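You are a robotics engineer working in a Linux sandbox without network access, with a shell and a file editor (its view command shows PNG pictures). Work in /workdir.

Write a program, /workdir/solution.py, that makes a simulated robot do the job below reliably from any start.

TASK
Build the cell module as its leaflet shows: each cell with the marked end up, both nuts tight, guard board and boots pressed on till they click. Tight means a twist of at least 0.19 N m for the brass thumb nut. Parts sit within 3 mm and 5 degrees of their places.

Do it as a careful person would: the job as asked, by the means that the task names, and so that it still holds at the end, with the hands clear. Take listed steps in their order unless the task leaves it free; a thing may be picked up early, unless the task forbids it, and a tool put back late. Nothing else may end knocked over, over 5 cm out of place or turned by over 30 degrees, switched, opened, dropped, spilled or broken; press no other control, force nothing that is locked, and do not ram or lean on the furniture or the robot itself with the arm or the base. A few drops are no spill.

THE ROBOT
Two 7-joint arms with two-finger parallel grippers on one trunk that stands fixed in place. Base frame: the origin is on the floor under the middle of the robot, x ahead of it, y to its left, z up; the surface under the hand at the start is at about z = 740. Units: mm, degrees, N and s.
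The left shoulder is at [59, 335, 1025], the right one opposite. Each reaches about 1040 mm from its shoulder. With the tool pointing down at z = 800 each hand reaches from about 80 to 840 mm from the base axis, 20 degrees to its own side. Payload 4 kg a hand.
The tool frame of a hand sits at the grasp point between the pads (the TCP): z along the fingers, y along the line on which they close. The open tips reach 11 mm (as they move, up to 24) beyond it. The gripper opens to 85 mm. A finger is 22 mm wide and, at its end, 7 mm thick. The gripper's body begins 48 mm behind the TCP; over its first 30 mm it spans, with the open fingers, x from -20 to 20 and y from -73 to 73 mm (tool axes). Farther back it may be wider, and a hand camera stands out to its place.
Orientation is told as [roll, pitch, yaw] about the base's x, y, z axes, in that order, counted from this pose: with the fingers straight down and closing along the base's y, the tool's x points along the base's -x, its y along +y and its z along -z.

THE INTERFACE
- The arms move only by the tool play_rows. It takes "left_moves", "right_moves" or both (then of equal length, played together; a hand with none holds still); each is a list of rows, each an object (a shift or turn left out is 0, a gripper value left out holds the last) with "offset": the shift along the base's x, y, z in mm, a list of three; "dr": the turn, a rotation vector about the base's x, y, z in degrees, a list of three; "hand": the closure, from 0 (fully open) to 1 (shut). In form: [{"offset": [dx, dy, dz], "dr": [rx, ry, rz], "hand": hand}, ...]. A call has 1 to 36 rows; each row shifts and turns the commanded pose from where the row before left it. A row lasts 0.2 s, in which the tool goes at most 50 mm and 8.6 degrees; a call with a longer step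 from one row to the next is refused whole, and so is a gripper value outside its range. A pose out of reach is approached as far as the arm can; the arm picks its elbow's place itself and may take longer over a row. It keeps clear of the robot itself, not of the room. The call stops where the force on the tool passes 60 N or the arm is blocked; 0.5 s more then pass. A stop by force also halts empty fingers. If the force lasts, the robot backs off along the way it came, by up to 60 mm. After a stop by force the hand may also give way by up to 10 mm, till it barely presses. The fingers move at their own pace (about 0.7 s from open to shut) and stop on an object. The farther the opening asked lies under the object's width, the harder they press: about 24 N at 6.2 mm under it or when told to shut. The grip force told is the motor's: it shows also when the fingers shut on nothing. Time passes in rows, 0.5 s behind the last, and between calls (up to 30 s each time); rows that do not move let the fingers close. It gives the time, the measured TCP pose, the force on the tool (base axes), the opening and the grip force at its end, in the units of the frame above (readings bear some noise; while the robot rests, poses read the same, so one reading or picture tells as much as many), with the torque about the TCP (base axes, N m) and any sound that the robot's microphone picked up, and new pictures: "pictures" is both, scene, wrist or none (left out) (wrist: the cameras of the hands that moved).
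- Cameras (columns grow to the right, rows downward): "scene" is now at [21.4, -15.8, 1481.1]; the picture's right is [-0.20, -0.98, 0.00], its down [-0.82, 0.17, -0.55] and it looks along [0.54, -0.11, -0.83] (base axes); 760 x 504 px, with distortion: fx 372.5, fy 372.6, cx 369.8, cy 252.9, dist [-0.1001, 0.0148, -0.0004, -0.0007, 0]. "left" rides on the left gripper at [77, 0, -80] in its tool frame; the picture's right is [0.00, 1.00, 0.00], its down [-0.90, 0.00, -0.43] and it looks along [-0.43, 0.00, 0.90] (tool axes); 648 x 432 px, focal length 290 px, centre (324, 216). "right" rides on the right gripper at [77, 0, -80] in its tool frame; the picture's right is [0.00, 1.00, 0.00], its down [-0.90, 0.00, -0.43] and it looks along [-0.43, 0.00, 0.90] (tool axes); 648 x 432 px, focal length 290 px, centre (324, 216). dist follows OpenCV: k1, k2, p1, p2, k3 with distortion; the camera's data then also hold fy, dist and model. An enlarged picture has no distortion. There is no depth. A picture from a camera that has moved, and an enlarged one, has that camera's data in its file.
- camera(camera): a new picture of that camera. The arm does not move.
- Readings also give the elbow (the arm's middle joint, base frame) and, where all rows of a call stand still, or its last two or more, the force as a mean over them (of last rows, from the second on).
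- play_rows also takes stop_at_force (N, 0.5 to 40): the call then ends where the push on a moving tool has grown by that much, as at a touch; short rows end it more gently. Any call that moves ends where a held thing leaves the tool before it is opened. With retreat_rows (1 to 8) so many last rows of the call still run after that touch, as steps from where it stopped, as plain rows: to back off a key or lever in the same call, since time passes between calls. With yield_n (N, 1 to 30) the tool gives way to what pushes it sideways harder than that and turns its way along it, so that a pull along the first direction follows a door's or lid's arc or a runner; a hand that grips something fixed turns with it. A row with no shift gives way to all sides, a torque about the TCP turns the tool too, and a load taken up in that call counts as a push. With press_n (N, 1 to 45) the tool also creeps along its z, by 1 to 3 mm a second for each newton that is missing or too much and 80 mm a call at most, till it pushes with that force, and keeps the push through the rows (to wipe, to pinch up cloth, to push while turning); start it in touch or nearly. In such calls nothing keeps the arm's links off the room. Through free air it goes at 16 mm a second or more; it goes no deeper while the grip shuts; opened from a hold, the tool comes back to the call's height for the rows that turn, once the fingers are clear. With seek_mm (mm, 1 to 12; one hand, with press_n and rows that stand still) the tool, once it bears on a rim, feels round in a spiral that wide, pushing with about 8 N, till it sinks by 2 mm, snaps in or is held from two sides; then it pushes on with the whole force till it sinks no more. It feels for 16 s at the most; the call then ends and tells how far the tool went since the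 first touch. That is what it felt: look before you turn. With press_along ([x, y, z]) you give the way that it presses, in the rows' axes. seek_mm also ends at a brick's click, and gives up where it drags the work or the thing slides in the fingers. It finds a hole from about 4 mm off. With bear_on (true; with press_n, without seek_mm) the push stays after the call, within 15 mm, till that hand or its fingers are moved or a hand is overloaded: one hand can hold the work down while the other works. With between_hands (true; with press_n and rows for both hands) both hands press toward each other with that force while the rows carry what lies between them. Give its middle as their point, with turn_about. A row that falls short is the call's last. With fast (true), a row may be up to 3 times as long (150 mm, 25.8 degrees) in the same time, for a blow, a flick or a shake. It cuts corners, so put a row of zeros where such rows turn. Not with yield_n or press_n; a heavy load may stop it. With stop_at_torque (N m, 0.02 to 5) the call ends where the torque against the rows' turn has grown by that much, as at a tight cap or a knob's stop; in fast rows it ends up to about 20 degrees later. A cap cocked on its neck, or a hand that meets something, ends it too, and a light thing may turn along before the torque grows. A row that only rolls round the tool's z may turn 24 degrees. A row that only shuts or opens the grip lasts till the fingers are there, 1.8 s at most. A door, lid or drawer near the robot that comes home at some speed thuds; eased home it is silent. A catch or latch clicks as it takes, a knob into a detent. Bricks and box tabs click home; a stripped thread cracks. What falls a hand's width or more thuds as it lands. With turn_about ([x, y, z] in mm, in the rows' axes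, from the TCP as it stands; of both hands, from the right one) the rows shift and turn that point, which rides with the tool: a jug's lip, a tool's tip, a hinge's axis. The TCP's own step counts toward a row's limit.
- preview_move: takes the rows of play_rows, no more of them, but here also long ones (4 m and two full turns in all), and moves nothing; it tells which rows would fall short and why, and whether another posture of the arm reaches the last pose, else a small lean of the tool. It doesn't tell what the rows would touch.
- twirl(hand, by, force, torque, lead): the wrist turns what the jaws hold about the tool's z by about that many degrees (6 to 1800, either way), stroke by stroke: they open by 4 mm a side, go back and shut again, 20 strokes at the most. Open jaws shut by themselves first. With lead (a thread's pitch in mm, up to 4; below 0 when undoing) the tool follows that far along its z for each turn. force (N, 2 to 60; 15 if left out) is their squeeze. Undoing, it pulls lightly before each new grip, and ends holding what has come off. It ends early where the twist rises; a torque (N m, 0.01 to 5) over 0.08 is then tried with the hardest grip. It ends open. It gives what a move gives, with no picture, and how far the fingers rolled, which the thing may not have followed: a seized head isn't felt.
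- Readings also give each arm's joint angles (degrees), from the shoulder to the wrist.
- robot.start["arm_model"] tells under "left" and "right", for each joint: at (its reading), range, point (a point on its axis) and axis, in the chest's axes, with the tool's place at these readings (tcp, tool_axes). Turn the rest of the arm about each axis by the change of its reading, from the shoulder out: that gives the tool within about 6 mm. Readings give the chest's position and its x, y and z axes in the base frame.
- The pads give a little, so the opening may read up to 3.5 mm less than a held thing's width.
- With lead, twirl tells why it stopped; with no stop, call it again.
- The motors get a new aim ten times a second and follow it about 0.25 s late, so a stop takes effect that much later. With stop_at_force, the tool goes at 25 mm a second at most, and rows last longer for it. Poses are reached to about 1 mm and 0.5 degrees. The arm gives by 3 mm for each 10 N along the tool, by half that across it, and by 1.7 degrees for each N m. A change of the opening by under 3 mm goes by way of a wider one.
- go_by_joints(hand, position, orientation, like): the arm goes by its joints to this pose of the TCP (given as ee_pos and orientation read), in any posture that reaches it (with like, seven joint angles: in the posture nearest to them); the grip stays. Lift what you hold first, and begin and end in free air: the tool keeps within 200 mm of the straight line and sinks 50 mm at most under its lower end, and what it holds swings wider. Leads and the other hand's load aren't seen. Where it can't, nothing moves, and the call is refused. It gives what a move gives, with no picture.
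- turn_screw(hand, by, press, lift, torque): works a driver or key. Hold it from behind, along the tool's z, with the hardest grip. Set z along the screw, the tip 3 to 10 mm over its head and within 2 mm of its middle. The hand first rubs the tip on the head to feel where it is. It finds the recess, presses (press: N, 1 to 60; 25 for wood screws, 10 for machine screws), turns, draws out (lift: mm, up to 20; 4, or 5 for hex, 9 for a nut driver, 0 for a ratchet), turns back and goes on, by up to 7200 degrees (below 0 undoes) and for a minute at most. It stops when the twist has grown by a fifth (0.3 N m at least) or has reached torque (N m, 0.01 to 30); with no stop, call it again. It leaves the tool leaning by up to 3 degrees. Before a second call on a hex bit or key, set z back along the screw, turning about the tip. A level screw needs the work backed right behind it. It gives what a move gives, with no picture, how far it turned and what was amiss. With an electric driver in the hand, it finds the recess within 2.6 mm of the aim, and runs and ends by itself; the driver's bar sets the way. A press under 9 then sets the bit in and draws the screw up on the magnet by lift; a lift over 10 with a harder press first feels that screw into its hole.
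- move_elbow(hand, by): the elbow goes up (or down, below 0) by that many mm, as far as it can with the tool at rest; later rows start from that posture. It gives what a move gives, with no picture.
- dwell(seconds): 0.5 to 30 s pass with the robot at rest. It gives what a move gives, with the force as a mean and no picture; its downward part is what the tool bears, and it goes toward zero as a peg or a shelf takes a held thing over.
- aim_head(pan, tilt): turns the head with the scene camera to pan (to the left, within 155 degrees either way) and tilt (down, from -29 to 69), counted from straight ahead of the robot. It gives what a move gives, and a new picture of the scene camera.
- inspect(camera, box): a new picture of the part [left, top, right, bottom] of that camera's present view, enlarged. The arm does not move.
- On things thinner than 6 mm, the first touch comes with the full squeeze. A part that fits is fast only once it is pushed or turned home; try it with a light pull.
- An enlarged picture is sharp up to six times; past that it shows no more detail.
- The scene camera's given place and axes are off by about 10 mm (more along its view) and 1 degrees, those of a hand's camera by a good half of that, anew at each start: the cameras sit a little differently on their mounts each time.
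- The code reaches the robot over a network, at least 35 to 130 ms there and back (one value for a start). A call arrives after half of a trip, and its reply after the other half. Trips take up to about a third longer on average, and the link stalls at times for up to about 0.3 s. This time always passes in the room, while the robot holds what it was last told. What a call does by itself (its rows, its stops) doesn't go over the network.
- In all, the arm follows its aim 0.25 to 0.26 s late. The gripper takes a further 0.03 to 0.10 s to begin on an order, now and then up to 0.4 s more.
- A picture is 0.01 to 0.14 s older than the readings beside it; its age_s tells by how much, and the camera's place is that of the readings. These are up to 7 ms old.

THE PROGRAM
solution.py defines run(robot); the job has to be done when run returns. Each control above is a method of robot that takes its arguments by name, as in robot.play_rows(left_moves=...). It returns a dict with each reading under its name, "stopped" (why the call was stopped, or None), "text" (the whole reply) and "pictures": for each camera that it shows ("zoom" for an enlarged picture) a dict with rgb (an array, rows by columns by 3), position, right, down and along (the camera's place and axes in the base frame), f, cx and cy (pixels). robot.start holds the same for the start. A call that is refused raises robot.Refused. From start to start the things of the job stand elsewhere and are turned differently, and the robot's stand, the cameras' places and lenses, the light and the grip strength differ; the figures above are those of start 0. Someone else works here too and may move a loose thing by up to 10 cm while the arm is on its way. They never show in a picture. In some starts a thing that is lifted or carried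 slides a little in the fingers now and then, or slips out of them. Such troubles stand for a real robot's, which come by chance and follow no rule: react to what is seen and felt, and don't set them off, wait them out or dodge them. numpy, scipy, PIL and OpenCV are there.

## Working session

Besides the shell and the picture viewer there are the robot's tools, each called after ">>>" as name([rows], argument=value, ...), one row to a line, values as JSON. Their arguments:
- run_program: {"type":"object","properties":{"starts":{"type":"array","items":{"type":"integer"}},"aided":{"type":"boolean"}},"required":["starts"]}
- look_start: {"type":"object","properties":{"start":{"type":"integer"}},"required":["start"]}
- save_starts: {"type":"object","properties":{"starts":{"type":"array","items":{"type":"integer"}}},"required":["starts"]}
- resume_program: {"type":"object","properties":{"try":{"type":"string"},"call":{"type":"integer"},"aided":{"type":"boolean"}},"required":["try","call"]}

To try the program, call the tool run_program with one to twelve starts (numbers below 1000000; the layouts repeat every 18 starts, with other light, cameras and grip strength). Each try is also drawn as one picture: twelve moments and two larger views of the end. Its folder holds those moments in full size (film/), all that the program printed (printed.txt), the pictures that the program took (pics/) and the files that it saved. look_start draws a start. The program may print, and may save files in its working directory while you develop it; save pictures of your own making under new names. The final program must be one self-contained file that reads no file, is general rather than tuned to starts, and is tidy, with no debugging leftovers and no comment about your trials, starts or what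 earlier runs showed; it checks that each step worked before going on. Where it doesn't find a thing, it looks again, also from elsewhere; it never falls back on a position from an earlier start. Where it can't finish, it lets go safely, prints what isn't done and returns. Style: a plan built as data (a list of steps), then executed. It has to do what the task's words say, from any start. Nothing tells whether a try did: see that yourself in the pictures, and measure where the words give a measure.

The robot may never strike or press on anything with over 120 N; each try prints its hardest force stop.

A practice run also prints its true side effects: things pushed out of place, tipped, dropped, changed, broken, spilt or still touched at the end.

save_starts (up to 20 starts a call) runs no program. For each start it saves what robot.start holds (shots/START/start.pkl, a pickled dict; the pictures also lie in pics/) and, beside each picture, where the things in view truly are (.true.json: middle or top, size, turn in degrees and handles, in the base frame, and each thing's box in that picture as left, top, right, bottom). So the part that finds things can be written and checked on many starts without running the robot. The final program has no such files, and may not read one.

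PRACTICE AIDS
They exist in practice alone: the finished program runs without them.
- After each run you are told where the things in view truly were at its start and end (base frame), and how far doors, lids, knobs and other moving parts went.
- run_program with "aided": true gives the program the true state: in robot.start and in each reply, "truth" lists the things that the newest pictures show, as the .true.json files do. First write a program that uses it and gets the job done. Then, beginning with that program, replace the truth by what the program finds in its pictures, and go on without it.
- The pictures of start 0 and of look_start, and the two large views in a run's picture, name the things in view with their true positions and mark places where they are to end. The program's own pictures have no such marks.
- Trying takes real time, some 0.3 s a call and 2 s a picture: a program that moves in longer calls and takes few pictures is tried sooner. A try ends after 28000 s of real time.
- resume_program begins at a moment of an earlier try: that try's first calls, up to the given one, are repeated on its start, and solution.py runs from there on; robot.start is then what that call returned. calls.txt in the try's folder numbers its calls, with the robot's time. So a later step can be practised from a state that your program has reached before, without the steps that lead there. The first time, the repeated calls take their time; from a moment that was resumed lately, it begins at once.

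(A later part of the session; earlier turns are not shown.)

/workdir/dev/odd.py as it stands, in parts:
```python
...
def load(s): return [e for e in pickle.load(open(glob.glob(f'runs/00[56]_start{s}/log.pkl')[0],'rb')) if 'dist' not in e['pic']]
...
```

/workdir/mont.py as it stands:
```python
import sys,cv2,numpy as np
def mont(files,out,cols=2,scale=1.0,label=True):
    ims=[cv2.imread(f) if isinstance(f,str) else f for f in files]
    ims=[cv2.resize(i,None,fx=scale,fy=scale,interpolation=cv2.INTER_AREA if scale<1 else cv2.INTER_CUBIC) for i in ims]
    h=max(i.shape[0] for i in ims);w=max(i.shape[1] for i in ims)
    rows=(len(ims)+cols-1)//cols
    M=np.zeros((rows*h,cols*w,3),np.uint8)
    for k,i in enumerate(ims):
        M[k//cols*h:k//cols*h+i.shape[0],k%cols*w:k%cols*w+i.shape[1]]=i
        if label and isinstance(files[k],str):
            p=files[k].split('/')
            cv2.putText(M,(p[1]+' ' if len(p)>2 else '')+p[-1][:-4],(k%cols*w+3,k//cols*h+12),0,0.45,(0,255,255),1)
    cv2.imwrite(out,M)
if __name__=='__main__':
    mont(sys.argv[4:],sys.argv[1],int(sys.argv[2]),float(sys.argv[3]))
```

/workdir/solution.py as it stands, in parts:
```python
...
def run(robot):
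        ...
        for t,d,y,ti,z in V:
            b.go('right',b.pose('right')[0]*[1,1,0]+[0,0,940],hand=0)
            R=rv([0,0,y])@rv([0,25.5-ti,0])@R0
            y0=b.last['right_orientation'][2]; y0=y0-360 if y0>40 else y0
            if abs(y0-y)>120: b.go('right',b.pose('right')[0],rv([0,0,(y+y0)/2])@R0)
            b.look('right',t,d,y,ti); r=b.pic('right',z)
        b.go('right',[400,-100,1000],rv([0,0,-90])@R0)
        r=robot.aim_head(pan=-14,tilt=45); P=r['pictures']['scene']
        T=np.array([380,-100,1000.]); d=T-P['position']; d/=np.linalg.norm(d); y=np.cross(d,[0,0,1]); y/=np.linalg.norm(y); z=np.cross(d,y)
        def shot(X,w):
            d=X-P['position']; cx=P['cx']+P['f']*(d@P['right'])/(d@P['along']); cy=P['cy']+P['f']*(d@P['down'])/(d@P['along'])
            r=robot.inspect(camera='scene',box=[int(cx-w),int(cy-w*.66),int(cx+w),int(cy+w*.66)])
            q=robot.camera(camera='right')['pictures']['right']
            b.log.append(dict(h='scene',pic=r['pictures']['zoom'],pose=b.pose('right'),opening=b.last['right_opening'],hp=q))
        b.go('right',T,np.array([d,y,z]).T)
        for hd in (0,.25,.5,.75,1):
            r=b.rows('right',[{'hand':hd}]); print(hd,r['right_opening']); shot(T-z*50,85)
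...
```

View /workdir/pics/m1.png

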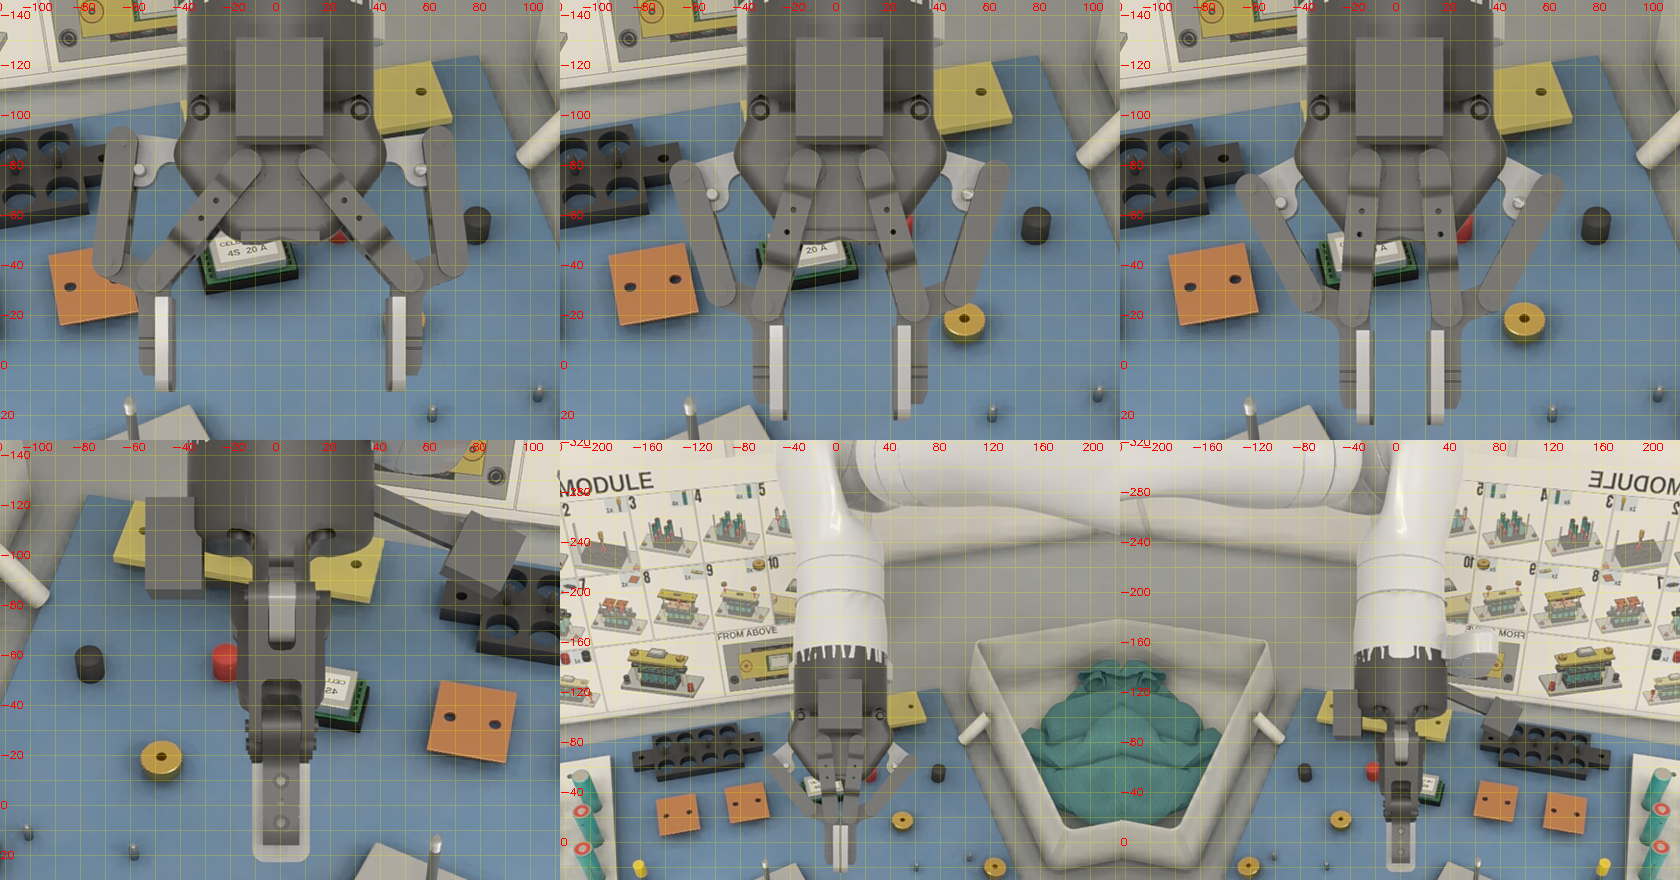

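View /workdir/pics/m2.png

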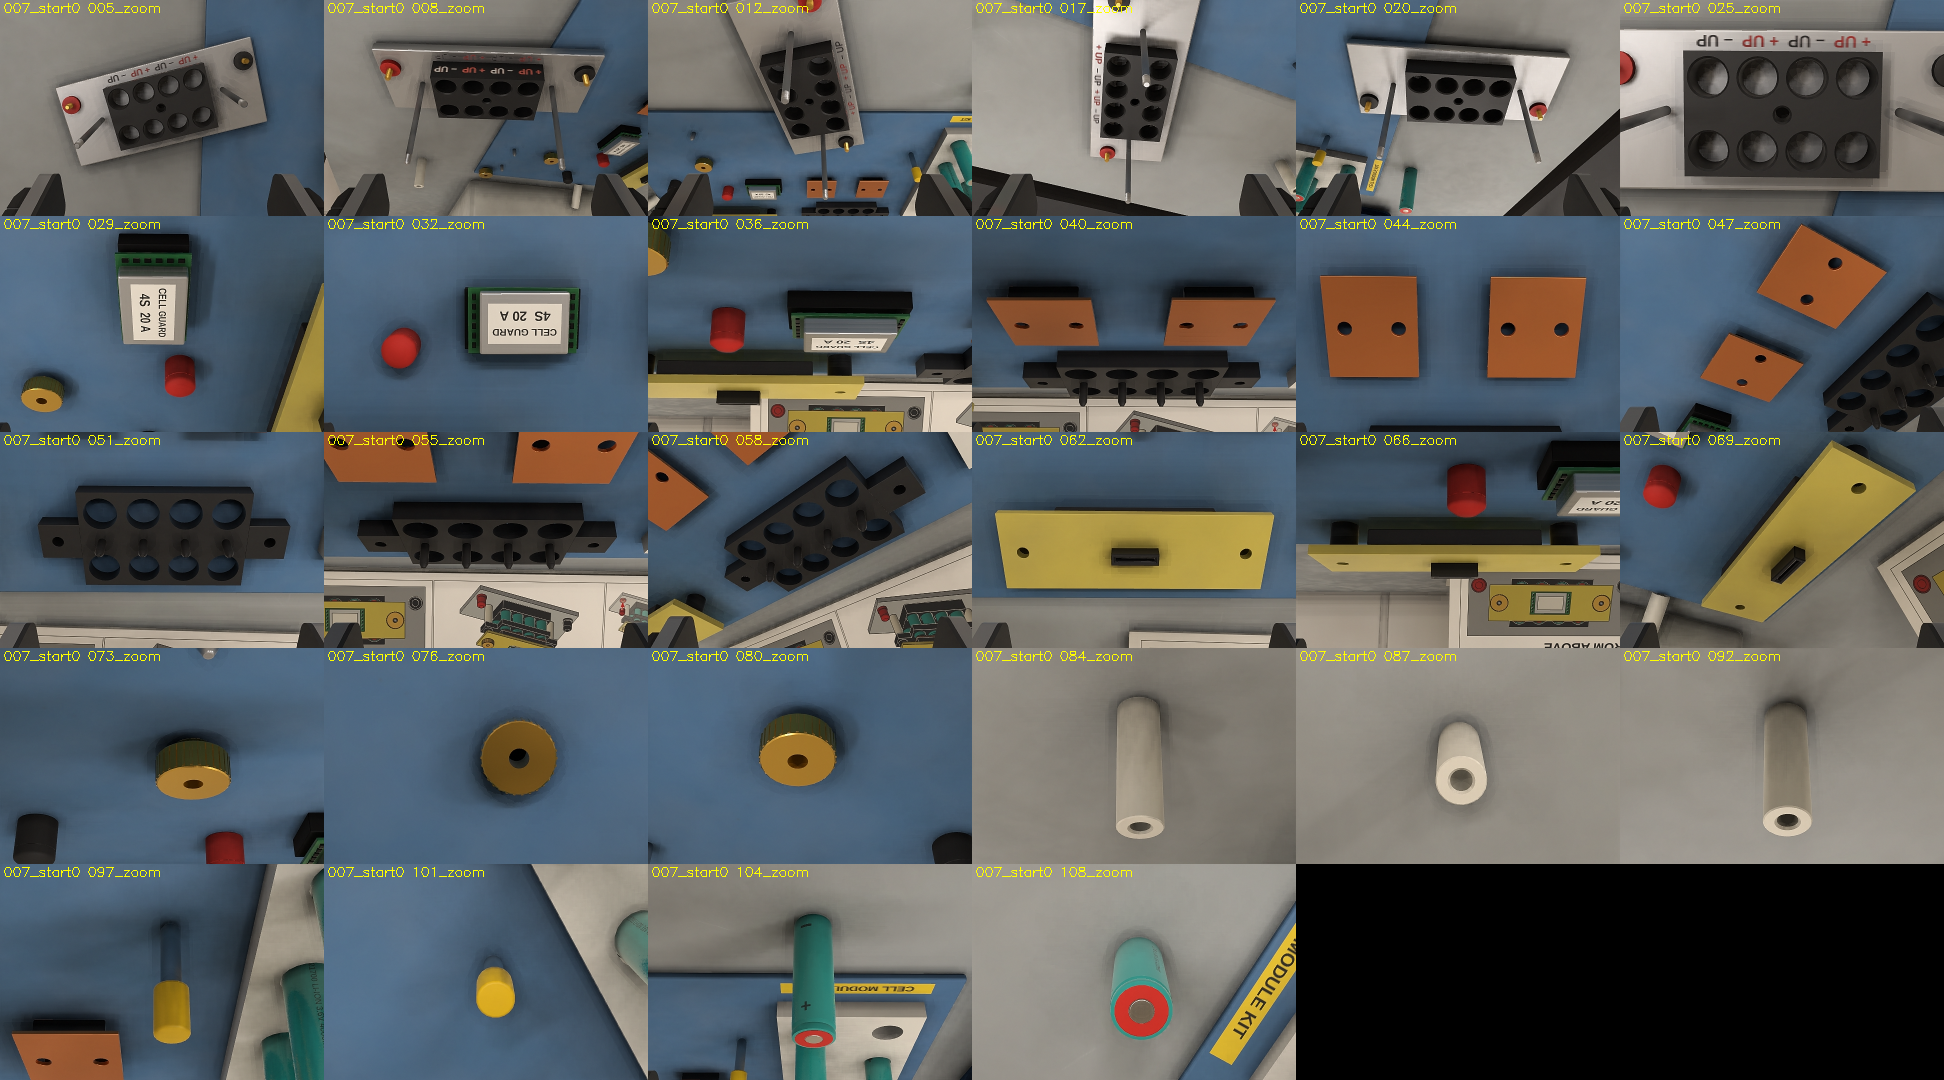

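```bash
cd /workdir
mkdir -p src; cat > src/a_geom.py <<'E'
"""Builds the cell module of the leaflet with two arms.

The hand cameras survey the table and are calibrated on what they see. Every part is a model
of boxes and cylinders that is found by its colours and fitted to the edges in the pictures.
PLAN lists the leaflet's steps; each one is picked, measured in the hand, fitted by feel and checked.
Units: mm, degrees, N, s. A pose is a 4 x 4 matrix in the robot's base frame.
"""
import itertools
from collections import namedtuple
from functools import cached_property, lru_cache

import cv2
import numpy as np
from scipy import ndimage
from scipy.optimize import least_squares
from scipy.spatial.transform import Rotation

# ---------------------------------------------------------------- geometry

X, Y, Z = np.eye(3)


def rot(vector):
    """Rotation matrices from rotation vectors in degrees."""
    return Rotation.from_rotvec(np.asarray(vector, float), degrees=True).as_matrix()


def rotvec(matrix):
    return Rotation.from_matrix(matrix).as_rotvec(degrees=True)


def pose(position=(0, 0, 0), axes=np.eye(3)):
    position, axes = np.asarray(position, float), np.asarray(axes, float)
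    result = np.zeros(np.broadcast_shapes(position.shape[:-1], axes.shape[:-2]) + (4, 4))
    result[..., :3, :3], result[..., :3, 3], result[..., 3, 3] = axes, position, 1
    return result


def inverse(frame):
    axes = np.swapaxes(frame[..., :3, :3], -1, -2)
    return pose(-(axes @ frame[..., :3, 3:])[..., 0], axes)


def shifted(frame, offset):
    return pose(frame[..., :3, 3] + offset, frame[..., :3, :3])


def apply(frame, points):
    """Points of a frame (or of a stack of frames) in the frame's parent."""
    origin = frame[:3, 3] if frame.ndim == 2 else frame[..., None, :3, 3]
    return np.asarray(points) @ np.swapaxes(frame[..., :3, :3], -1, -2) + origin


def dot(a, b):
    return np.einsum('...i,...i->...', a, b)


def length(vector):
    return np.sqrt(dot(vector, vector))


def unit(vector):
    return vector / (length(vector)[..., None] + 1e-9)


def angle(a, b):
    return np.degrees(np.arccos(np.clip(dot(unit(a), unit(b)), -1, 1)))


def swing(a, b):
    """The smallest rotation that turns direction a into direction b."""
    return rot(unit(np.cross(a, b) + 1e-7 * X) * angle(a, b)[..., None])


def gap(a, b):
    """Distance and angle between two poses."""
    return length(a[:3, 3] - b[:3, 3]), length(rotvec(a[:3, :3] @ b[:3, :3].T))


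class Solids:
    """A set of boxes and cylinders, for clearances and lines of sight."""

    def __init__(self, frames, halves, rounds):
        self.frames = np.reshape(frames, (-1, 4, 4))
        self.halves = np.reshape(halves, (-1, 3))
        self.rounds = np.asarray(rounds, bool)

    @staticmethod
    def union(sets):
        sets = list(sets) + [Solids([], [], [])]
        return Solids(*(np.concatenate([getattr(s, name) for s in sets]) for name in ('frames', 'halves', 'rounds')))

    def moved(self, frame):
        return Solids(frame @ self.frames, self.halves, self.rounds)

    def grown(self, margin):
        return Solids(self.frames, self.halves + margin, self.rounds)

    def near(self, points, radius):
        keep = self.distances(np.reshape(points, (-1, 3))).min(axis=1) < radius
        return Solids(self.frames[keep], self.halves[keep], self.rounds[keep])

    def distances(self, points):
        """Signed distance from each solid (rows) to each point (columns)."""
        local = np.abs(apply(inverse(self.frames), points))
        local[self.rounds, :, 0] = length(local[self.rounds, :, :2])
        local[self.rounds, :, 1] = 0
        local -= self.halves[:, None]
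        deepest = np.maximum(np.maximum(local[..., 0], local[..., 1]), local[..., 2])
        return length(np.maximum(local, 0)) + np.minimum(deepest, 0)

    def distance(self, points):
        return self.distances(np.reshape(points, (-1, 3))).min(axis=0, initial=999).reshape(np.shape(points)[:-1])

    def hides(self, points, eye):
        """Whether a solid lies between each point and the eye."""
        back = inverse(self.frames)
        start = apply(back, points)
        ray = apply(back, eye[None]) - start + 1e-9
        half = np.maximum(self.halves - 0.25, 0.01)[:, None]
        a, b = (-half - start) / ray, (half - start) / ray
        enter, leave = np.minimum(a, b).max(axis=2), np.maximum(a, b).min(axis=2)
        square = dot(ray[..., :2], ray[..., :2])
        middle = -dot(start[..., :2], ray[..., :2]) / square
        chord = np.sqrt(np.maximum(middle ** 2 - (dot(start[..., :2], start[..., :2]) - half[..., 0] ** 2) / square, 0))
        chord[~self.rounds] = np.inf
        enter, leave = np.maximum(enter, middle - chord), np.minimum(leave, middle + chord)
        return (np.maximum(enter, 0) < np.minimum(leave, 1)).any(axis=0)


Shape = namedtuple('Shape', 'centre half round colour')


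def box(size_x, size_y, bottom, top, colour=None, x=0, y=0):
    """A box; with no height, a rectangle that is drawn on a face."""
    return Shape(np.array([x, y, (bottom + top) / 2]), np.array([size_x, size_y, top - bottom]) / 2, False, colour)


def rod(diameter, bottom, top, colour=None, x=0, y=0):
    """An upright cylinder; with no height, a hole or a disc that is drawn on a face."""
    return box(diameter, diameter, bottom, top, colour, x, y)._replace(round=True)


def spread(half, step):
    count = max(1, int(round(2 * half / step)))
    return ((np.arange(count) + 0.5) / count * 2 - 1) * half


def ring(radius, step):
    turns = spread(np.pi, min(step / radius, np.pi / 4))
    return np.stack([np.cos(turns), np.sin(turns), 0 * turns], axis=1)


def shape_edges(shape, step):
    """Rows of (point, tangent, normals of the two faces, radius if it is a cylinder's outline)."""
    centre, half = shape.centre, shape.half
    ends = (1, -1) if half[2] else (1,)
    if shape.round:
        for end, out in itertools.product(ends, ring(half[0], step)):
            yield centre + out * half[0] + Z * end * half[2], np.cross(Z, out), Z * end, out if half[2] else Z, 0
        for side, z in itertools.product(ends if half[2] else (), spread(half[2], step)):
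            yield centre + Z * z, Z, Z, -Z, side * half[0]
        return
    for along, first, second in ((X, Z, Y), (Y, Z, X), (Z, X, Y))[:3 if half[2] else 2]:
        for a, b, t in itertools.product(ends, (1, -1), spread(half @ along, step)):
            yield centre + along * t + (first * a + second * b) * half, along, first * a, second * b if half[2] else Z, 0


def shape_skin(shape, step):
    """Rows of (point, normal) all over a shape."""
    centre, half = shape.centre, shape.half
    for normal, first, second in ((Z, X, Y), (X, Y, Z), (Y, Z, X))[:1 if shape.round or not half[2] else 3]:
        for side, a, b in itertools.product((1, -1) if half[2] else (1,), spread(half @ first, step),
                                            spread(half @ second, step)):
            if not shape.round or np.hypot(a, b) < half[0] - 0.5:
                yield centre + normal * side * half + first * a + second * b, normal * side
    if shape.round and half[2]:
        for out, z in itertools.product(ring(half[0], step), spread(half[2], step)):
            yield centre + out * half[0] + Z * z, out


class Model:
    """A part's shapes, with samples of its visible edges and of its coloured skin. z is up when it is built in."""

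    def __init__(self, shapes, step):
        self.shapes = shapes
        solid = [s for s in shapes if s.half[2]]
        self.solids = Solids([pose(s.centre) for s in solid], [s.half for s in solid], [s.round for s in solid])
        self.round = all(s.round for s in shapes)
        self.height = max(s.centre[2] + s.half[2] for s in solid)
        self.middle = Z * self.height / 2
        self._sample_edges(step)
        self._sample_skin(1.6 * step)
        self.radius = length(self.hull - self.middle).max()

    def _sample_edges(self, step):
        rows = [(*row, index) for index, shape in enumerate(self.shapes) for row in shape_edges(shape, step)]
        point, tangent, first, second, limb, owner = map(np.array, zip(*rows))
        beside, over, across = (self.solids.distance(point + 0.2 * (a * first + b * second)) < 0
                                for a, b in ((1, -1), (-1, 1), (1, 1)))
        seam = (dot(first, second) == 0) & ((beside ^ over) & ~across | beside & over)
        self.points, self.tangents, self.firsts, self.seconds, self.limbs, self.owners = (
            column[~seam] for column in (point, tangent, first, second, limb, owner))
        self.hull = self.points[self.limbs == 0]

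    def _sample_skin(self, step):
        rows = []
        for index, shape in enumerate(self.shapes):
            later = [s for s in self.shapes[index + 1:] if not s.half[2]]
            marks = Solids([pose(s.centre) for s in later], [s.half for s in later], [s.round for s in later])
            point, normal = map(np.array, zip(*shape_skin(shape, step)))
            bare = (self.solids.distance(point + 0.2 * normal) > 0) & (marks.distance(point) > 0.3)
            rows += [(p, n, COLOURS.index(shape.colour)) for p, n in zip(point[bare], normal[bare])]
        self.skin, self.normals, self.colours = map(np.array, zip(*rows))

    def outline(self, eye, pick=slice(None)):
        """The edge samples as seen from an eye (or a stack of eyes) in the model's frame, and which ones face it."""
        sight = eye[..., None, :] - self.points[pick]
        side = unit(sight[..., [1, 0, 2]] * [-1, 1, 0])
        facing = (dot(sight, self.firsts[pick]) > 0) | (dot(sight, self.seconds[pick]) > 0)
        return self.points[pick] + self.limbs[pick, None] * side, facing


E
cat > src/b_models.py <<'E'
# ---------------------------------------------------------------- the kit

COLOURS = [None, 'teal', 'red', 'yellow', 'brass', 'copper', 'green', 'black', 'white', 'grey', 'blue']
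TABLE = 740
COLUMNS, ROWS, POSTS = (-42, -14, 14, 42), (-21, 21), (-70, 70)
SOCKETS = list(itertools.product(COLUMNS, ROWS))
TERMINALS = {'red': (100, -28), 'black': (-100, -28)}


def boot(colour):
    return Model([rod(16, 0, 18, colour), rod(13, 18, 20, colour)], 2)


MODELS = {
    'base': Model([box(230, 100, 0, 8, 'grey'), box(112, 72, 8, 32, 'black'), rod(10, 32, 32)]
                  + [rod(24, 32, 32, None, x, y) for x, y in SOCKETS]
                  + [rod(6, 8, 106, None, x) for x in POSTS]
                  + [rod(20, 8, 13, colour, *at) for colour, at in TERMINALS.items()]
                  + [rod(6, 13, 26, None, *at) for at in TERMINALS.values()], 4),
    'sensor': Model([rod(6, 0, 28), rod(12, 28, 46, 'yellow')], 1.5),
    'cell': Model([rod(21, 0, 70, 'teal'), rod(17, 70, 70, 'red'), rod(8, 70, 70)], 2.5),
    'sleeve': Model([rod(16, 0, 50, 'white'), rod(7.5, 50, 50)], 2),
    'holder': Model([box(112, 72, 0, 12, 'black'), box(168, 30, 0, 12, 'black')]
                    + [rod(6, 12, 27, 'black', x) for x in COLUMNS]
                    + [rod(22, 12, 12, None, x, y) for x, y in SOCKETS]
                    + [rod(7.5, 12, 12, None, x) for x in POSTS], 4),
    'plate': Model([box(48, 56, 0, 2, 'copper')] + [rod(7.5, 2, 2, None, x) for x in (-14, 14)], 3),
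    'cover': Model([box(172, 54, 20, 26, 'yellow'), box(28, 9, 26, 35, 'black')]
                   + [box(104, 14, 0, 20, 'black', 0, y) for y in (-20, 20)]
                   + [rod(16, 0, 20, 'black', x) for x in POSTS] + [rod(7.5, 26, 26, None, x) for x in POSTS], 4),
    'nut': Model([rod(24, 0, 10, 'brass'), rod(6.5, 10, 10)], 2),
    'board': Model([box(22, 3, 0, 8), box(54, 32, 8, 9.6, 'green'), box(42, 30, 9.6, 18, 'grey'),
                    box(34, 20, 18, 18, 'white')], 2.5),
    'red boot': boot('red'),
    'black boot': boot('black'),
}


E
cat > src/c_vision.py <<'E'
# ---------------------------------------------------------------- pictures

CAMERA_MOUNT = pose((77, 0, -80), rot(-25.5 * Y) @ rot(90 * Z))


class Item:
    """A thing on the table or in the module."""

    def __init__(self, kind, frame):
        self.kind, self.pose, self.model = kind, frame, MODELS[kind]

    @property
    def centre(self):
        return apply(self.pose, self.model.middle)

    @property
    def solids(self):
        return self.model.solids.moved(self.pose)


class Camera:
    """What is learnt about a camera: how it sits on its mount, and its colour cast."""

    def __init__(self):
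        self.correction = np.eye(4)
        self.balance = np.ones(3, np.float32)


class View:
    """A picture with the place of its camera."""

    def __init__(self, camera, picture, opening=None):
        self.camera, self.rgb, self.opening = camera, picture['rgb'], opening
        axes = Rotation.from_matrix(np.column_stack([picture[k] for k in ('right', 'down', 'along')])).as_matrix()
        self.given = pose(picture['position'], axes)
        self.f, self.centre = picture['f'], np.array([picture['cx'], picture['cy']]) - 0.5
        self.size = np.array(self.rgb.shape[1::-1])

    @property
    def frame(self):
        return self.given @ self.camera.correction

    @property
    def eye(self):
        return self.frame[:3, 3]

    def project(self, points):
        """Pixels and depths of points."""
        local = apply(inverse(self.frame), points)
        depth = np.maximum(local[..., 2], 1)
        return local[..., :2] * (self.f / depth[..., None]) + self.centre, depth

    def shows(self, pixels, margin=2):
        return ((pixels > margin) & (pixels < self.size - 1 - margin)).all(axis=-1)

    @cached_property
    def tones(self):
        """Log brightness and two colour differences: edges look alike in light and in shade."""
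        logs = np.log(cv2.GaussianBlur(self.rgb.astype(np.float32), (0, 0), 0.7) + 25)
        return logs @ np.float32([[0.3, 0.5, 0.2], [0.8, -0.8, 0], [0.4, 0.4, -0.8]]).T


Matches = namedtuple('Matches', 'points normals errors weights samples')


def match_edges(item, view, reach, others):
    """Looks across each visible edge of an item, up to reach mm, for the edge in the picture."""
    model, eye = item.model, view.eye
    local, facing = model.outline(apply(inverse(item.pose), eye))
    points = apply(item.pose, local)
    pixels, depth = view.project(points)
    samples = np.flatnonzero(facing & view.shows(pixels))
    if len(samples) < 8:
        return None
    sight = item.centre + unit(eye - item.centre) * np.arange(0, 300, 20)[:, None]
    in_the_way = Solids.union([item.solids, others.near(sight, model.radius + 12)])
    samples = samples[~in_the_way.hides(points[samples], eye)]
    if len(samples) < 8:
        return None
    points, pixels, depth = points[samples], pixels[samples], depth[samples]
    normals = unit(np.cross(model.tangents[samples] @ item.pose[:3, :3].T, points - eye))
    across = unit((normals @ view.frame[:3, :3])[:, :2])
    scale = dot(view.project(points + 0.1 * normals)[0] - pixels, across) / 0.1
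    span = max(reach * np.median(scale), 2.0)
    steps = np.arange(-np.ceil(span) - 2, np.ceil(span) + 2.1, 0.5)
    line = pixels[:, None] + across[:, None] * steps[:, None]
    profile = sum(cv2.remap(view.tones, (line + side * across[:, None, ::-1] * [1, -1]).astype(np.float32), None,
                            cv2.INTER_LINEAR, borderMode=cv2.BORDER_REPLICATE) for side in (-1.2, 0, 1.2)) / 3
    slope = length(profile[:, 2:] - profile[:, :-2])
    left, middle, right, steps = slope[:, :-2], slope[:, 1:-1], slope[:, 2:], steps[2:-2]
    merit = ((middle >= left) & (middle > right)) * middle / (middle + 0.08) * np.exp(-0.7 * (steps / span) ** 2)
    row, best = np.arange(len(samples)), merit.argmax(axis=1)
    left, middle, right = left[row, best], middle[row, best], right[row, best]
    found = steps[best] + 0.25 * np.clip((right - left) / np.maximum(2 * middle - left - right, 1e-6), -1, 1)
    weights = (merit[row, best] > 0) * middle ** 2 / (middle ** 2 + 0.025 ** 2)
    return Matches(points, normals * scale[:, None], found, weights, samples)


def refine(items, views, others, reaches=(3, 2, 1.2, 0.8), cameras=()):
    """Fits the poses of items, and the mounts of the given cameras, to the edges in the views."""
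    size = 6 * (len(items) + len(cameras))
    for reach in reaches:
        blocks = []
        for (index, item), view in itertools.product(enumerate(items), views):
            found = match_edges(item, view, reach, others(item))
            if found is None:
                continue
            rows = np.zeros((len(found.errors), size))
            rows[:, 6 * index:6 * index + 6] = np.hstack([found.normals, np.radians(np.cross(found.points - item.centre, found.normals))])
            if view.camera in cameras:
                at, axes = 6 * (len(items) + cameras.index(view.camera)), view.frame[:3, :3]
                rows[:, at:at + 6] = -np.hstack([found.normals @ axes, np.radians(np.cross(found.points - view.eye, found.normals)) @ axes])
            noise = np.hypot(0.5, 0.25 * reach * length(found.normals))
            blocks.append((rows / noise[:, None], found.errors / noise, found.weights))
        if not blocks:
            return
        rows, errors, weights = map(np.concatenate, zip(*blocks))
        step = np.zeros(size)
        for width in (3, 2, 1.5, 1):
            trust = weights / (1 + ((errors - rows @ step) / width) ** 2) ** 2
            step = np.linalg.solve(rows.T @ (rows * trust[:, None]) + 0.03 * np.eye(size), rows.T @ (errors * trust))
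        for item, change in zip(items, step.reshape(-1, 6)):
            item.pose = pose(item.centre + change[:3], rot(change[3:])) @ shifted(item.pose, -item.centre)
        for camera, change in zip(cameras, step.reshape(-1, 6)[len(items):]):
            camera.correction = camera.correction @ pose(change[:3], rot(change[3:]))


E
cat > build.sh <<'E'
#!/bin/sh
cd /workdir; cat src/*.py > dev/lib.py
E
chmod +x build.sh; ./build.sh
cat > dev/util.py <<'E'
import os
os.environ['OMP_NUM_THREADS']=os.environ['OPENBLAS_NUM_THREADS']='1'
import pickle,glob,sys,time,json
sys.path[:0]=['/workdir','/workdir/dev']
from lib import *
import lib
from mont import mont
cv2.setNumThreads(1)
np.set_printoptions(suppress=True,linewidth=200,precision=2)
def draw(view,items,others=None,k=2,crop=None,gamma=.75):
    """overlay of model edges; crop=(point, mm, px)"""
    im=(255*(view.rgb[:,:,::-1]/255.)**gamma).astype(np.uint8)
    if crop is None: A=np.array([[k,0,(k-1)/2],[0,k,(k-1)/2]],float); sz=tuple(int(v*k) for v in view.size)
    else:
        u,z=view.project(np.array(crop[0],float)); k=crop[2]/(crop[1]*view.f/z); A=np.array([[k,0,crop[2]/2-k*u[0]],[0,k,crop[2]/2-k*u[1]]]); sz=(crop[2],crop[2])
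    im=cv2.warpAffine(im,A,sz,flags=cv2.INTER_CUBIC)
    for it in items:
        l,f=it.model.outline(apply(inverse(it.pose),view.eye)); P=apply(it.pose,l)[f]
        P=P[~(it.solids if others is None else Solids.union([it.solids,others(it)])).hides(P,view.eye)]
        for u in view.project(P)[0]@A[:,:2].T+A[:,2]:
            if abs(u).max()<5000: cv2.circle(im,(int(u[0]*16),int(u[1]*16)),12,(255,0,255),-1,cv2.LINE_AA,4)
    return im
E
cat > dev/dims.py <<'E'
from util import *
cam=Camera(); cam.correction=pose([-4.6,-4.6,-3.4],rot([-.28,.8,-.19]))
L=[e for e in pickle.load(open('runs/007_start0/log.pkl','rb')) if e['h']=='right']
V=[View(cam,e['pic']) for e in L]
def P(x,y,z,yaw=0): return pose((x,y,z),rot(yaw*Z))
I=[Item('base',pose((408,-58,798),rot(-2*Y)@rot(-165*Z))@pose((0,0,-55))),Item('sensor',P(546,96,746)),Item('cell',P(415,150,740)),Item('sleeve',P(360,-305,740)),Item('holder',P(737,15,746,-90)),Item('plate',P(635,50,756,-90)),Item('plate',P(635,-35,756,-90)),Item('cover',P(737,-200,746,-90)),Item('board',P(635,-130,748,-90))]
def at(v,u,z):
    d=v.frame[:3,:3]@np.r_[(np.array(u)-v.centre)/v.f,1]; return v.eye+d*(z-v.eye[2])/d[2]
I+=[Item('nut',pose(at(V[19],(390,220),756)-10*Z)),Item('red boot',pose(at(V[7],(150,270),766)-20*Z))]
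oth=lambda it: Solids.union(i.solids for i in I if i is not it)
refine(I,V,oth,(5,4,3,3)); refine(I,V,oth,(3,2,2,1.2,1,.8,.6),[cam])
print(cam.correction[:3,3],rotvec(cam.correction[:3,:3]))
for it in I:
    print(it.kind,it.pose[:3,3],rotvec(it.pose[:3,:3]),'tilt',angle(it.pose[:3,2],Z).round(2))
    if len(sys.argv)>2 and it.kind not in sys.argv[2:]: continue
    ms=[m for m in (match_edges(it,v,float(sys.argv[1]),oth(it)) for v in V) if m]
    pts,n,e,w,s=[np.concatenate(c) for c in zip(*ms)]; sc=length(n); n=unit(n)@it.pose[:3,:3]; e=e/sc; loc=apply(inverse(it.pose),pts)
    for k,sh in enumerate(it.model.shapes):
        m=it.model.owners[s]==k
        if m.sum()<5: continue
        u=(loc[m]-sh.centre)/np.maximum(sh.half,1e-6); N=n[m]; t=(u[:,2]+1)/2 if sh.half[2] else np.ones(m.sum())
        J=np.c_[N[:,0],N[:,1],N[:,0]*u[:,0]/2,N[:,1]*u[:,1]/2,N[:,2]*(1-t),N[:,2]*t]
        if sh.round: J[:,2]+=J[:,3];J[:,3]=0
        x=np.zeros(6)
        for wd in (2,1.5,1,.7,.5,.3,.3,.2,.2):
            tr=w[m]/(1+((e[m]-J@x)/wd)**2)**2; x=np.linalg.solve(J.T@(J*tr[:,None])+.05*np.eye(6),J.T@(e[m]*tr))
        cur=np.r_[sh.centre[:2],2*sh.half[:2],sh.centre[2]-sh.half[2],sh.centre[2]+sh.half[2]]
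        print('   ','rod' if sh.round else 'box',(cur+x).round(1),'sup',tr.mean().round(2))
pickle.dump(([(i.kind,i.pose) for i in I],cam.correction),open('dev/dims.pkl','wb'))
E
python3 dev/dims.py 3
```

```text
[-3.94 -3.82 -4.24] [-0.2   0.73 -0.2 ]
base [409.85 -58.76 745.47] [   2.59   -0.31 -165.24] tilt 1.79
    box [ -0.1  -0.2 229.2  99.6   0.2   8.9] sup 0.37
    box [  0.2  -0.  112.   71.8   9.3  31.4] sup 0.41
    rod [ 0.4 -0.4  9.8 10.  32.  31.8] sup 0.3
    rod [-42.  -21.   23.9  24.   32.   32.1] sup 0.3
    rod [-41.9  21.   23.8  24.   32.   32.1] sup 0.27
    rod [-14.  -21.   23.8  24.   32.   32.1] sup 0.31
    rod [-13.9  20.8  23.7  24.   32.   31.9] sup 0.28
    rod [ 14.4 -21.3  23.2  24.   32.   32. ] sup 0.3
    rod [14.2 20.9 23.5 24.  32.  32.2] sup 0.29
    rod [ 42.4 -21.3  23.3  24.   32.   32.1] sup 0.31
    rod [42.2 20.9 23.6 24.  32.  32. ] sup 0.28
    rod [-71.8   0.3   5.8   6.    9.4 105.9] sup 0.36
    rod [ 72.2   0.2   5.8   6.    9.6 105.5] sup 0.34
    rod [101.1 -26.5  20.9  20.   10.6  13.2] sup 0.19
    rod [-100.8  -26.3   20.2   20.    10.1   14.3] sup 0.26
    rod [101.4 -26.    5.5   6.   14.8  25.6] sup 0.21
    rod [-100.8  -26.6    5.4    6.    15.1   26.4] sup 0.2
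sensor [545.84  96.3  746.03] [ 1.26 -0.45 -0.44] tilt 1.34
    rod [-0.6 -0.7  7.2  6.   1.3 28. ] sup 0.3
    rod [-0.1 -0.  12.1 12.  28.3 45.9] sup 0.33
cell [414.44 150.82 739.32] [-0.06 -0.62 57.44] tilt 0.59
    rod [ 0.1  0.2 20.6 21.   0.3 69.5] sup 0.3
    rod [ 0.3  0.  17.6 17.  70.  69.9] sup 0.43
    rod [ 0.1  0.3  8.4  8.  70.  70.1] sup 0.51
sleeve [ 359.05 -305.53  739.91] [   0.27   -0.23 -110.36] tilt 0.3
    rod [ 0.2  0.1 16.  16.   0.2 49.9] sup 0.29
    rod [ 0.3  0.2  6.8  7.5 50.  49.5] sup 0.47
holder [736.61  14.72 746.39] [ -0.    -0.   -90.02] tilt 0.01
    box [  0.   -0.  113.   72.    0.1  12. ] sup 0.49
    box [ -0.   -0.1 167.9  25.9   0.3  11.8] sup 0.46
    rod [-41.8   0.2   5.7   6.   12.   26.4] sup 0.28
    rod [-13.8   0.4   5.8   6.   11.9  26.3] sup 0.29
    rod [14.2  0.1  5.7  6.  12.  26.5] sup 0.25
    rod [42.1  0.1  5.7  6.  12.  26.8] sup 0.26
    rod [-42.  -21.   21.9  22.   12.   12. ] sup 0.42
    rod [-42.   21.   21.9  22.   12.   12. ] sup 0.44
    rod [-14.  -20.9  21.9  22.   12.   11.9] sup 0.42
    rod [-14.   21.   21.9  22.   12.   12.1] sup 0.47
    rod [ 14.  -20.9  21.9  22.   12.   11.9] sup 0.46
    rod [13.9 21.1 21.9 22.  12.  12. ] sup 0.48
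    rod [ 42.  -20.8  21.9  22.   12.   11.9] sup 0.45
    rod [41.9 21.  21.8 22.  12.  12. ] sup 0.51
    rod [-71.7  -0.3   6.5   7.5  12.   12.1] sup 0.43
    rod [71.7  0.2  6.8  7.5 12.  11.9] sup 0.42
plate [634.72  49.59 756.1 ] [ -0.21   0.03 -89.98] tilt 0.19
    box [ 0.   0.1 48.  56.   0.2  1.9] sup 0.48
    rod [-14.   -0.1   7.4   7.5   2.    2.1] sup 0.51
    rod [14.  -0.   7.5  7.5  2.   2. ] sup 0.52
plate [634.73 -35.34 756.07] [  0.05   0.17 -89.95] tilt 0.16
    box [ 0.3  0.2 48.5 55.8  0.1  1.8] sup 0.46
    rod [-14.   -0.    7.4   7.5   2.    2. ] sup 0.48
    rod [13.8 -0.   7.4  7.5  2.   2. ] sup 0.46
cover [ 737.06 -200.38  745.96] [  0.18  -0.14 -89.93] tilt 0.2
    box [  0.1  -0.  172.2  54.1  20.2  25.9] sup 0.42
    box [ 0.2  0.2 29.8  7.8 26.3 35.1] sup 0.34
    box [ -0.1 -21.2 103.3  14.5   2.1  20. ] sup 0.07
    rod [-71.9  -0.   17.2  16.    0.2  20. ] sup 0.46
    rod [72.3 -0.5 17.2 16.   0.6 20. ] sup 0.29
    rod [-70.5   0.5   7.4   7.5  26.   25.9] sup 0.25
    rod [71.  -0.3  7.   7.5 26.  26.3] sup 0.26
board [ 634.8  -131.67  750.03] [ -0.11  -1.32 -90.66] tilt 1.19
    box [-0.2 -0.2 22.1  3.1 -0.4  8. ] sup 0.44
    box [ 0.1 -0.1 54.2 31.9  7.6  9.8] sup 0.22
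    box [ 1.   0.6 44.1 30.5  9.5 17.3] sup 0.31
    box [ 1.  -0.1 36.3 19.9 18.  18.1] sup 0.29
nut [ 564.98 -215.35  749.71] [-2.36 -1.82  6.69] tilt 2.98
    rod [ 0.2 -0.4 24.8 24.   0.3  9.7] sup 0.31
    rod [ 0.3 -0.4  6.1  6.5 10.  10.1] sup 0.31
red boot [ 651.62 -197.42  746.41] [-10.26 -11.14  -0.94] tilt 15.14
    rod [ 0.4  0.2 17.5 16.   0.2 17.4] sup 0.18
    rod [ 0.5 -0.1 15.1 13.  19.  18.8] sup 0.15
```

```bash
cd /workdir; python3 - <<'E'
s=open('src/b_models.py').read()
for a,b in [('(-70, 70)','(-72, 72)'),('(100, -28)','(101, -26)'),('(-100, -28)','(-101, -26)'),('box(230, 100, 0, 8,','box(230, 100, 0, 10,'),('box(112, 72, 8, 32','box(113, 72, 10, 32'),('rod(6, 8, 106','rod(6, 10, 106'),('rod(20, 8, 13','rod(21, 10, 14'),('rod(6, 13, 26','rod(5.5, 14, 26'),
 ('rod(6, 0, 28)','rod(7, 0, 28)'),('rod(17, 70','rod(17.6, 70'),('rod(8, 70','rod(8.4, 70'),('rod(7.5, 50, 50)','rod(7, 50, 50)'),('box(112, 72, 0','box(113, 72, 0'),('box(168, 30','box(168, 26'),('rod(7.5, 12, 12','rod(7, 12, 12'),('box(28, 9, 26','box(30, 8, 26'),('rod(16, 0, 20','rod(17, 0, 20'),('rod(7.5, 26','rod(7, 26'),
 ('box(42, 30, 9.6, 18','box(44, 30, 9.6, 18'),('box(34, 20','box(36, 20'),('box(54, 32','box(56, 32'),('rod(24, 0, 10','rod(25, 0, 10'),('rod(6.5, 10','rod(6.2, 10'),('rod(16, 0, 18, colour), rod(13, 18, 20','rod(18, 0, 18, colour), rod(15, 18, 20')]:
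    assert a in s,a; s=s.replace(a,b)
open('src/b_models.py','w').write(s)
E
./build.sh; python3 dev/dims.py 2 | grep -v "32\.   3\|12\.   1[12]"; cat > dev/ov.py <<'E'
from util import *
I,c=pickle.load(open('dev/dims.pkl','rb')); I=[Item(*i) for i in I]; cam=Camera(); cam.correction=c
L=[e for e in pickle.load(open('runs/007_start0/log.pkl','rb')) if e['h']=='right']
V=[View(cam,e['pic']) for e in L]
ims=[]
for v,i,o,mm in eval(sys.argv[1]): ims.append(draw(V[v],[I[i]],crop=(apply(I[i].pose,np.array(o)),mm,400),gamma=.55))
mont(ims,'pics/m1.png',4)
E
python3 dev/ov.py "[(1,0,(101,-26,18),45),(1,0,(-72,0,100),30),(5,0,(8,-10,32),60),(16,7,(60,0,15),70),(8,8,(10,0,8),65),(7,8,(0,0,15),70),(6,8,(0,0,10),70),(16,10,(0,0,10),35),(8,10,(0,0,10),35),(18,9,(0,0,4),40),(13,4,(30,0,15),60),(24,1,(0,0,23),50)]"
```

```text
[-3.78 -3.92 -4.36] [-0.19  0.71 -0.22]
base [409.79 -58.56 744.82] [   2.69    0.31 -165.23] tilt 1.86
    box [  0.    0.1 228.9  99.5   0.1   9.8] sup 0.33
    box [  0.1   0.  112.1  72.    9.8  31.7] sup 0.39
    rod [ 0.1 -0.2 10.  10.  32.  32.4] sup 0.31
    rod [14.1 20.8 23.4 24.  32.  32.7] sup 0.33
    rod [42.2 20.8 23.5 24.  32.  32.5] sup 0.26
    rod [-72.1  -0.    5.8   6.   10.7 106.4] sup 0.42
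    rod [ 72.3   0.1   5.9   6.   10.  105.8] sup 0.39
    rod [101.3 -26.   20.7  21.   10.3  14.4] sup 0.38
    rod [-101.1  -26.    20.7   21.     9.9   14. ] sup 0.34
    rod [101.4 -25.9   5.8   5.5  15.4  26.3] sup 0.35
    rod [-101.   -26.     5.6    5.5   14.8   26.7] sup 0.28
sensor [545.37  95.59 745.93] [0.18 0.16 6.72] tilt 0.24
    rod [-0.2 -0.2  7.2  7.   1.  28. ] sup 0.35
    rod [ 0.1  0.  12.3 12.  28.4 45.8] sup 0.37
cell [414.45 150.83 739.16] [-0.29 -0.55 55.7 ] tilt 0.6
    rod [ 0.1  0.  20.8 21.   0.2 69.5] sup 0.32
    rod [ 0.1 -0.1 17.8 17.6 70.  69.9] sup 0.56
    rod [ 0.1  0.   8.5  8.4 70.  70.1] sup 0.5
sleeve [ 359.05 -305.55  739.7 ] [  0.17  -0.18 -80.47] tilt 0.23
    rod [ 0.1  0.  16.1 16.   0.3 50. ] sup 0.37
    rod [ 0.2  0.   6.8  7.  50.  49.6] sup 0.5
holder [736.62  14.78 746.2 ] [ -0.02  -0.05 -90.01] tilt 0.05
    box [  0.1  -0.1 113.2  72.    0.1  12.1] sup 0.44
    box [ -0.1  -0.2 168.1  25.9   0.3  11.9] sup 0.47
    rod [-41.9   0.2   5.8   6.   12.1  26.4] sup 0.3
    rod [-13.8   0.5   5.8   6.   11.9  26.3] sup 0.31
    rod [14.1  0.2  5.8  6.  12.1 26.5] sup 0.28
    rod [42.1  0.1  5.8  6.  12.1 26.7] sup 0.29
    rod [13.9 21.1 21.9 22.  12.  12. ] sup 0.44
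    rod [41.9 21.1 21.8 22.  12.  12.1] sup 0.5
    rod [72.   0.1  7.1  7.  12.  11.9] sup 0.45
plate [634.66  49.69 755.97] [ -0.21   0.02 -89.97] tilt 0.19
    box [ 0.   0.1 48.1 56.   0.2  1.9] sup 0.46
    rod [-14.   -0.1   7.4   7.5   2.    2.1] sup 0.48
    rod [14.  -0.   7.5  7.5  2.   2. ] sup 0.46
plate [634.68 -35.29 755.95] [  0.02   0.15 -89.94] tilt 0.14
    box [ 0.3  0.2 48.5 55.9  0.1  1.8] sup 0.45
    rod [-14.1  -0.    7.3   7.5   2.    2.1] sup 0.47
    rod [13.8 -0.1  7.4  7.5  2.   2. ] sup 0.42
cover [ 737.07 -200.44  745.81] [  0.18  -0.15 -89.94] tilt 0.21
    box [  0.    0.  172.4  54.1  20.2  25.9] sup 0.45
    box [ 0.1  0.1 29.9  7.7 26.2 35.1] sup 0.41
    box [ -0.1 -20.9 103.3  14.3   0.3  20. ] sup 0.11
    rod [-72.1  -0.2  17.4  17.    0.2  20. ] sup 0.47
    rod [72.4  0.2 17.3 17.   0.1 20. ] sup 0.39
    rod [-72.2   0.    7.5   7.   26.   25.8] sup 0.32
    rod [72.   0.2  7.3  7.  26.  25.9] sup 0.42
board [ 634.83 -132.42  749.64] [  0.11  -0.24 -90.03] tilt 0.24
    box [ 0.  -1.5 22.   3.8  0.4  8. ] sup 0.35
    box [-0.1 -0.3 56.1 32.   7.7 10. ] sup 0.31
    box [ 0.   0.5 44.3 30.8  9.7 17.5] sup 0.41
    box [-0.1  0.4 36.4 20.1 18.  18. ] sup 0.37
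nut [ 565.1  -215.46  749.48] [ -0.7   -1.09 -30.6 ] tilt 1.28
    rod [-0.  -0.  25.2 25.   0.5  9.7] sup 0.33
    rod [-0.   0.1  6.3  6.2 10.  10.2] sup 0.34
red boot [ 649.98 -195.85  745.41] [-1.75 -0.54 20.62] tilt 1.82
    rod [ 0.1 -0.  17.8 18.   0.7 18. ] sup 0.33
    rod [ 0.2  0.  17.5 15.  18.1 18.3] sup 0.22
```

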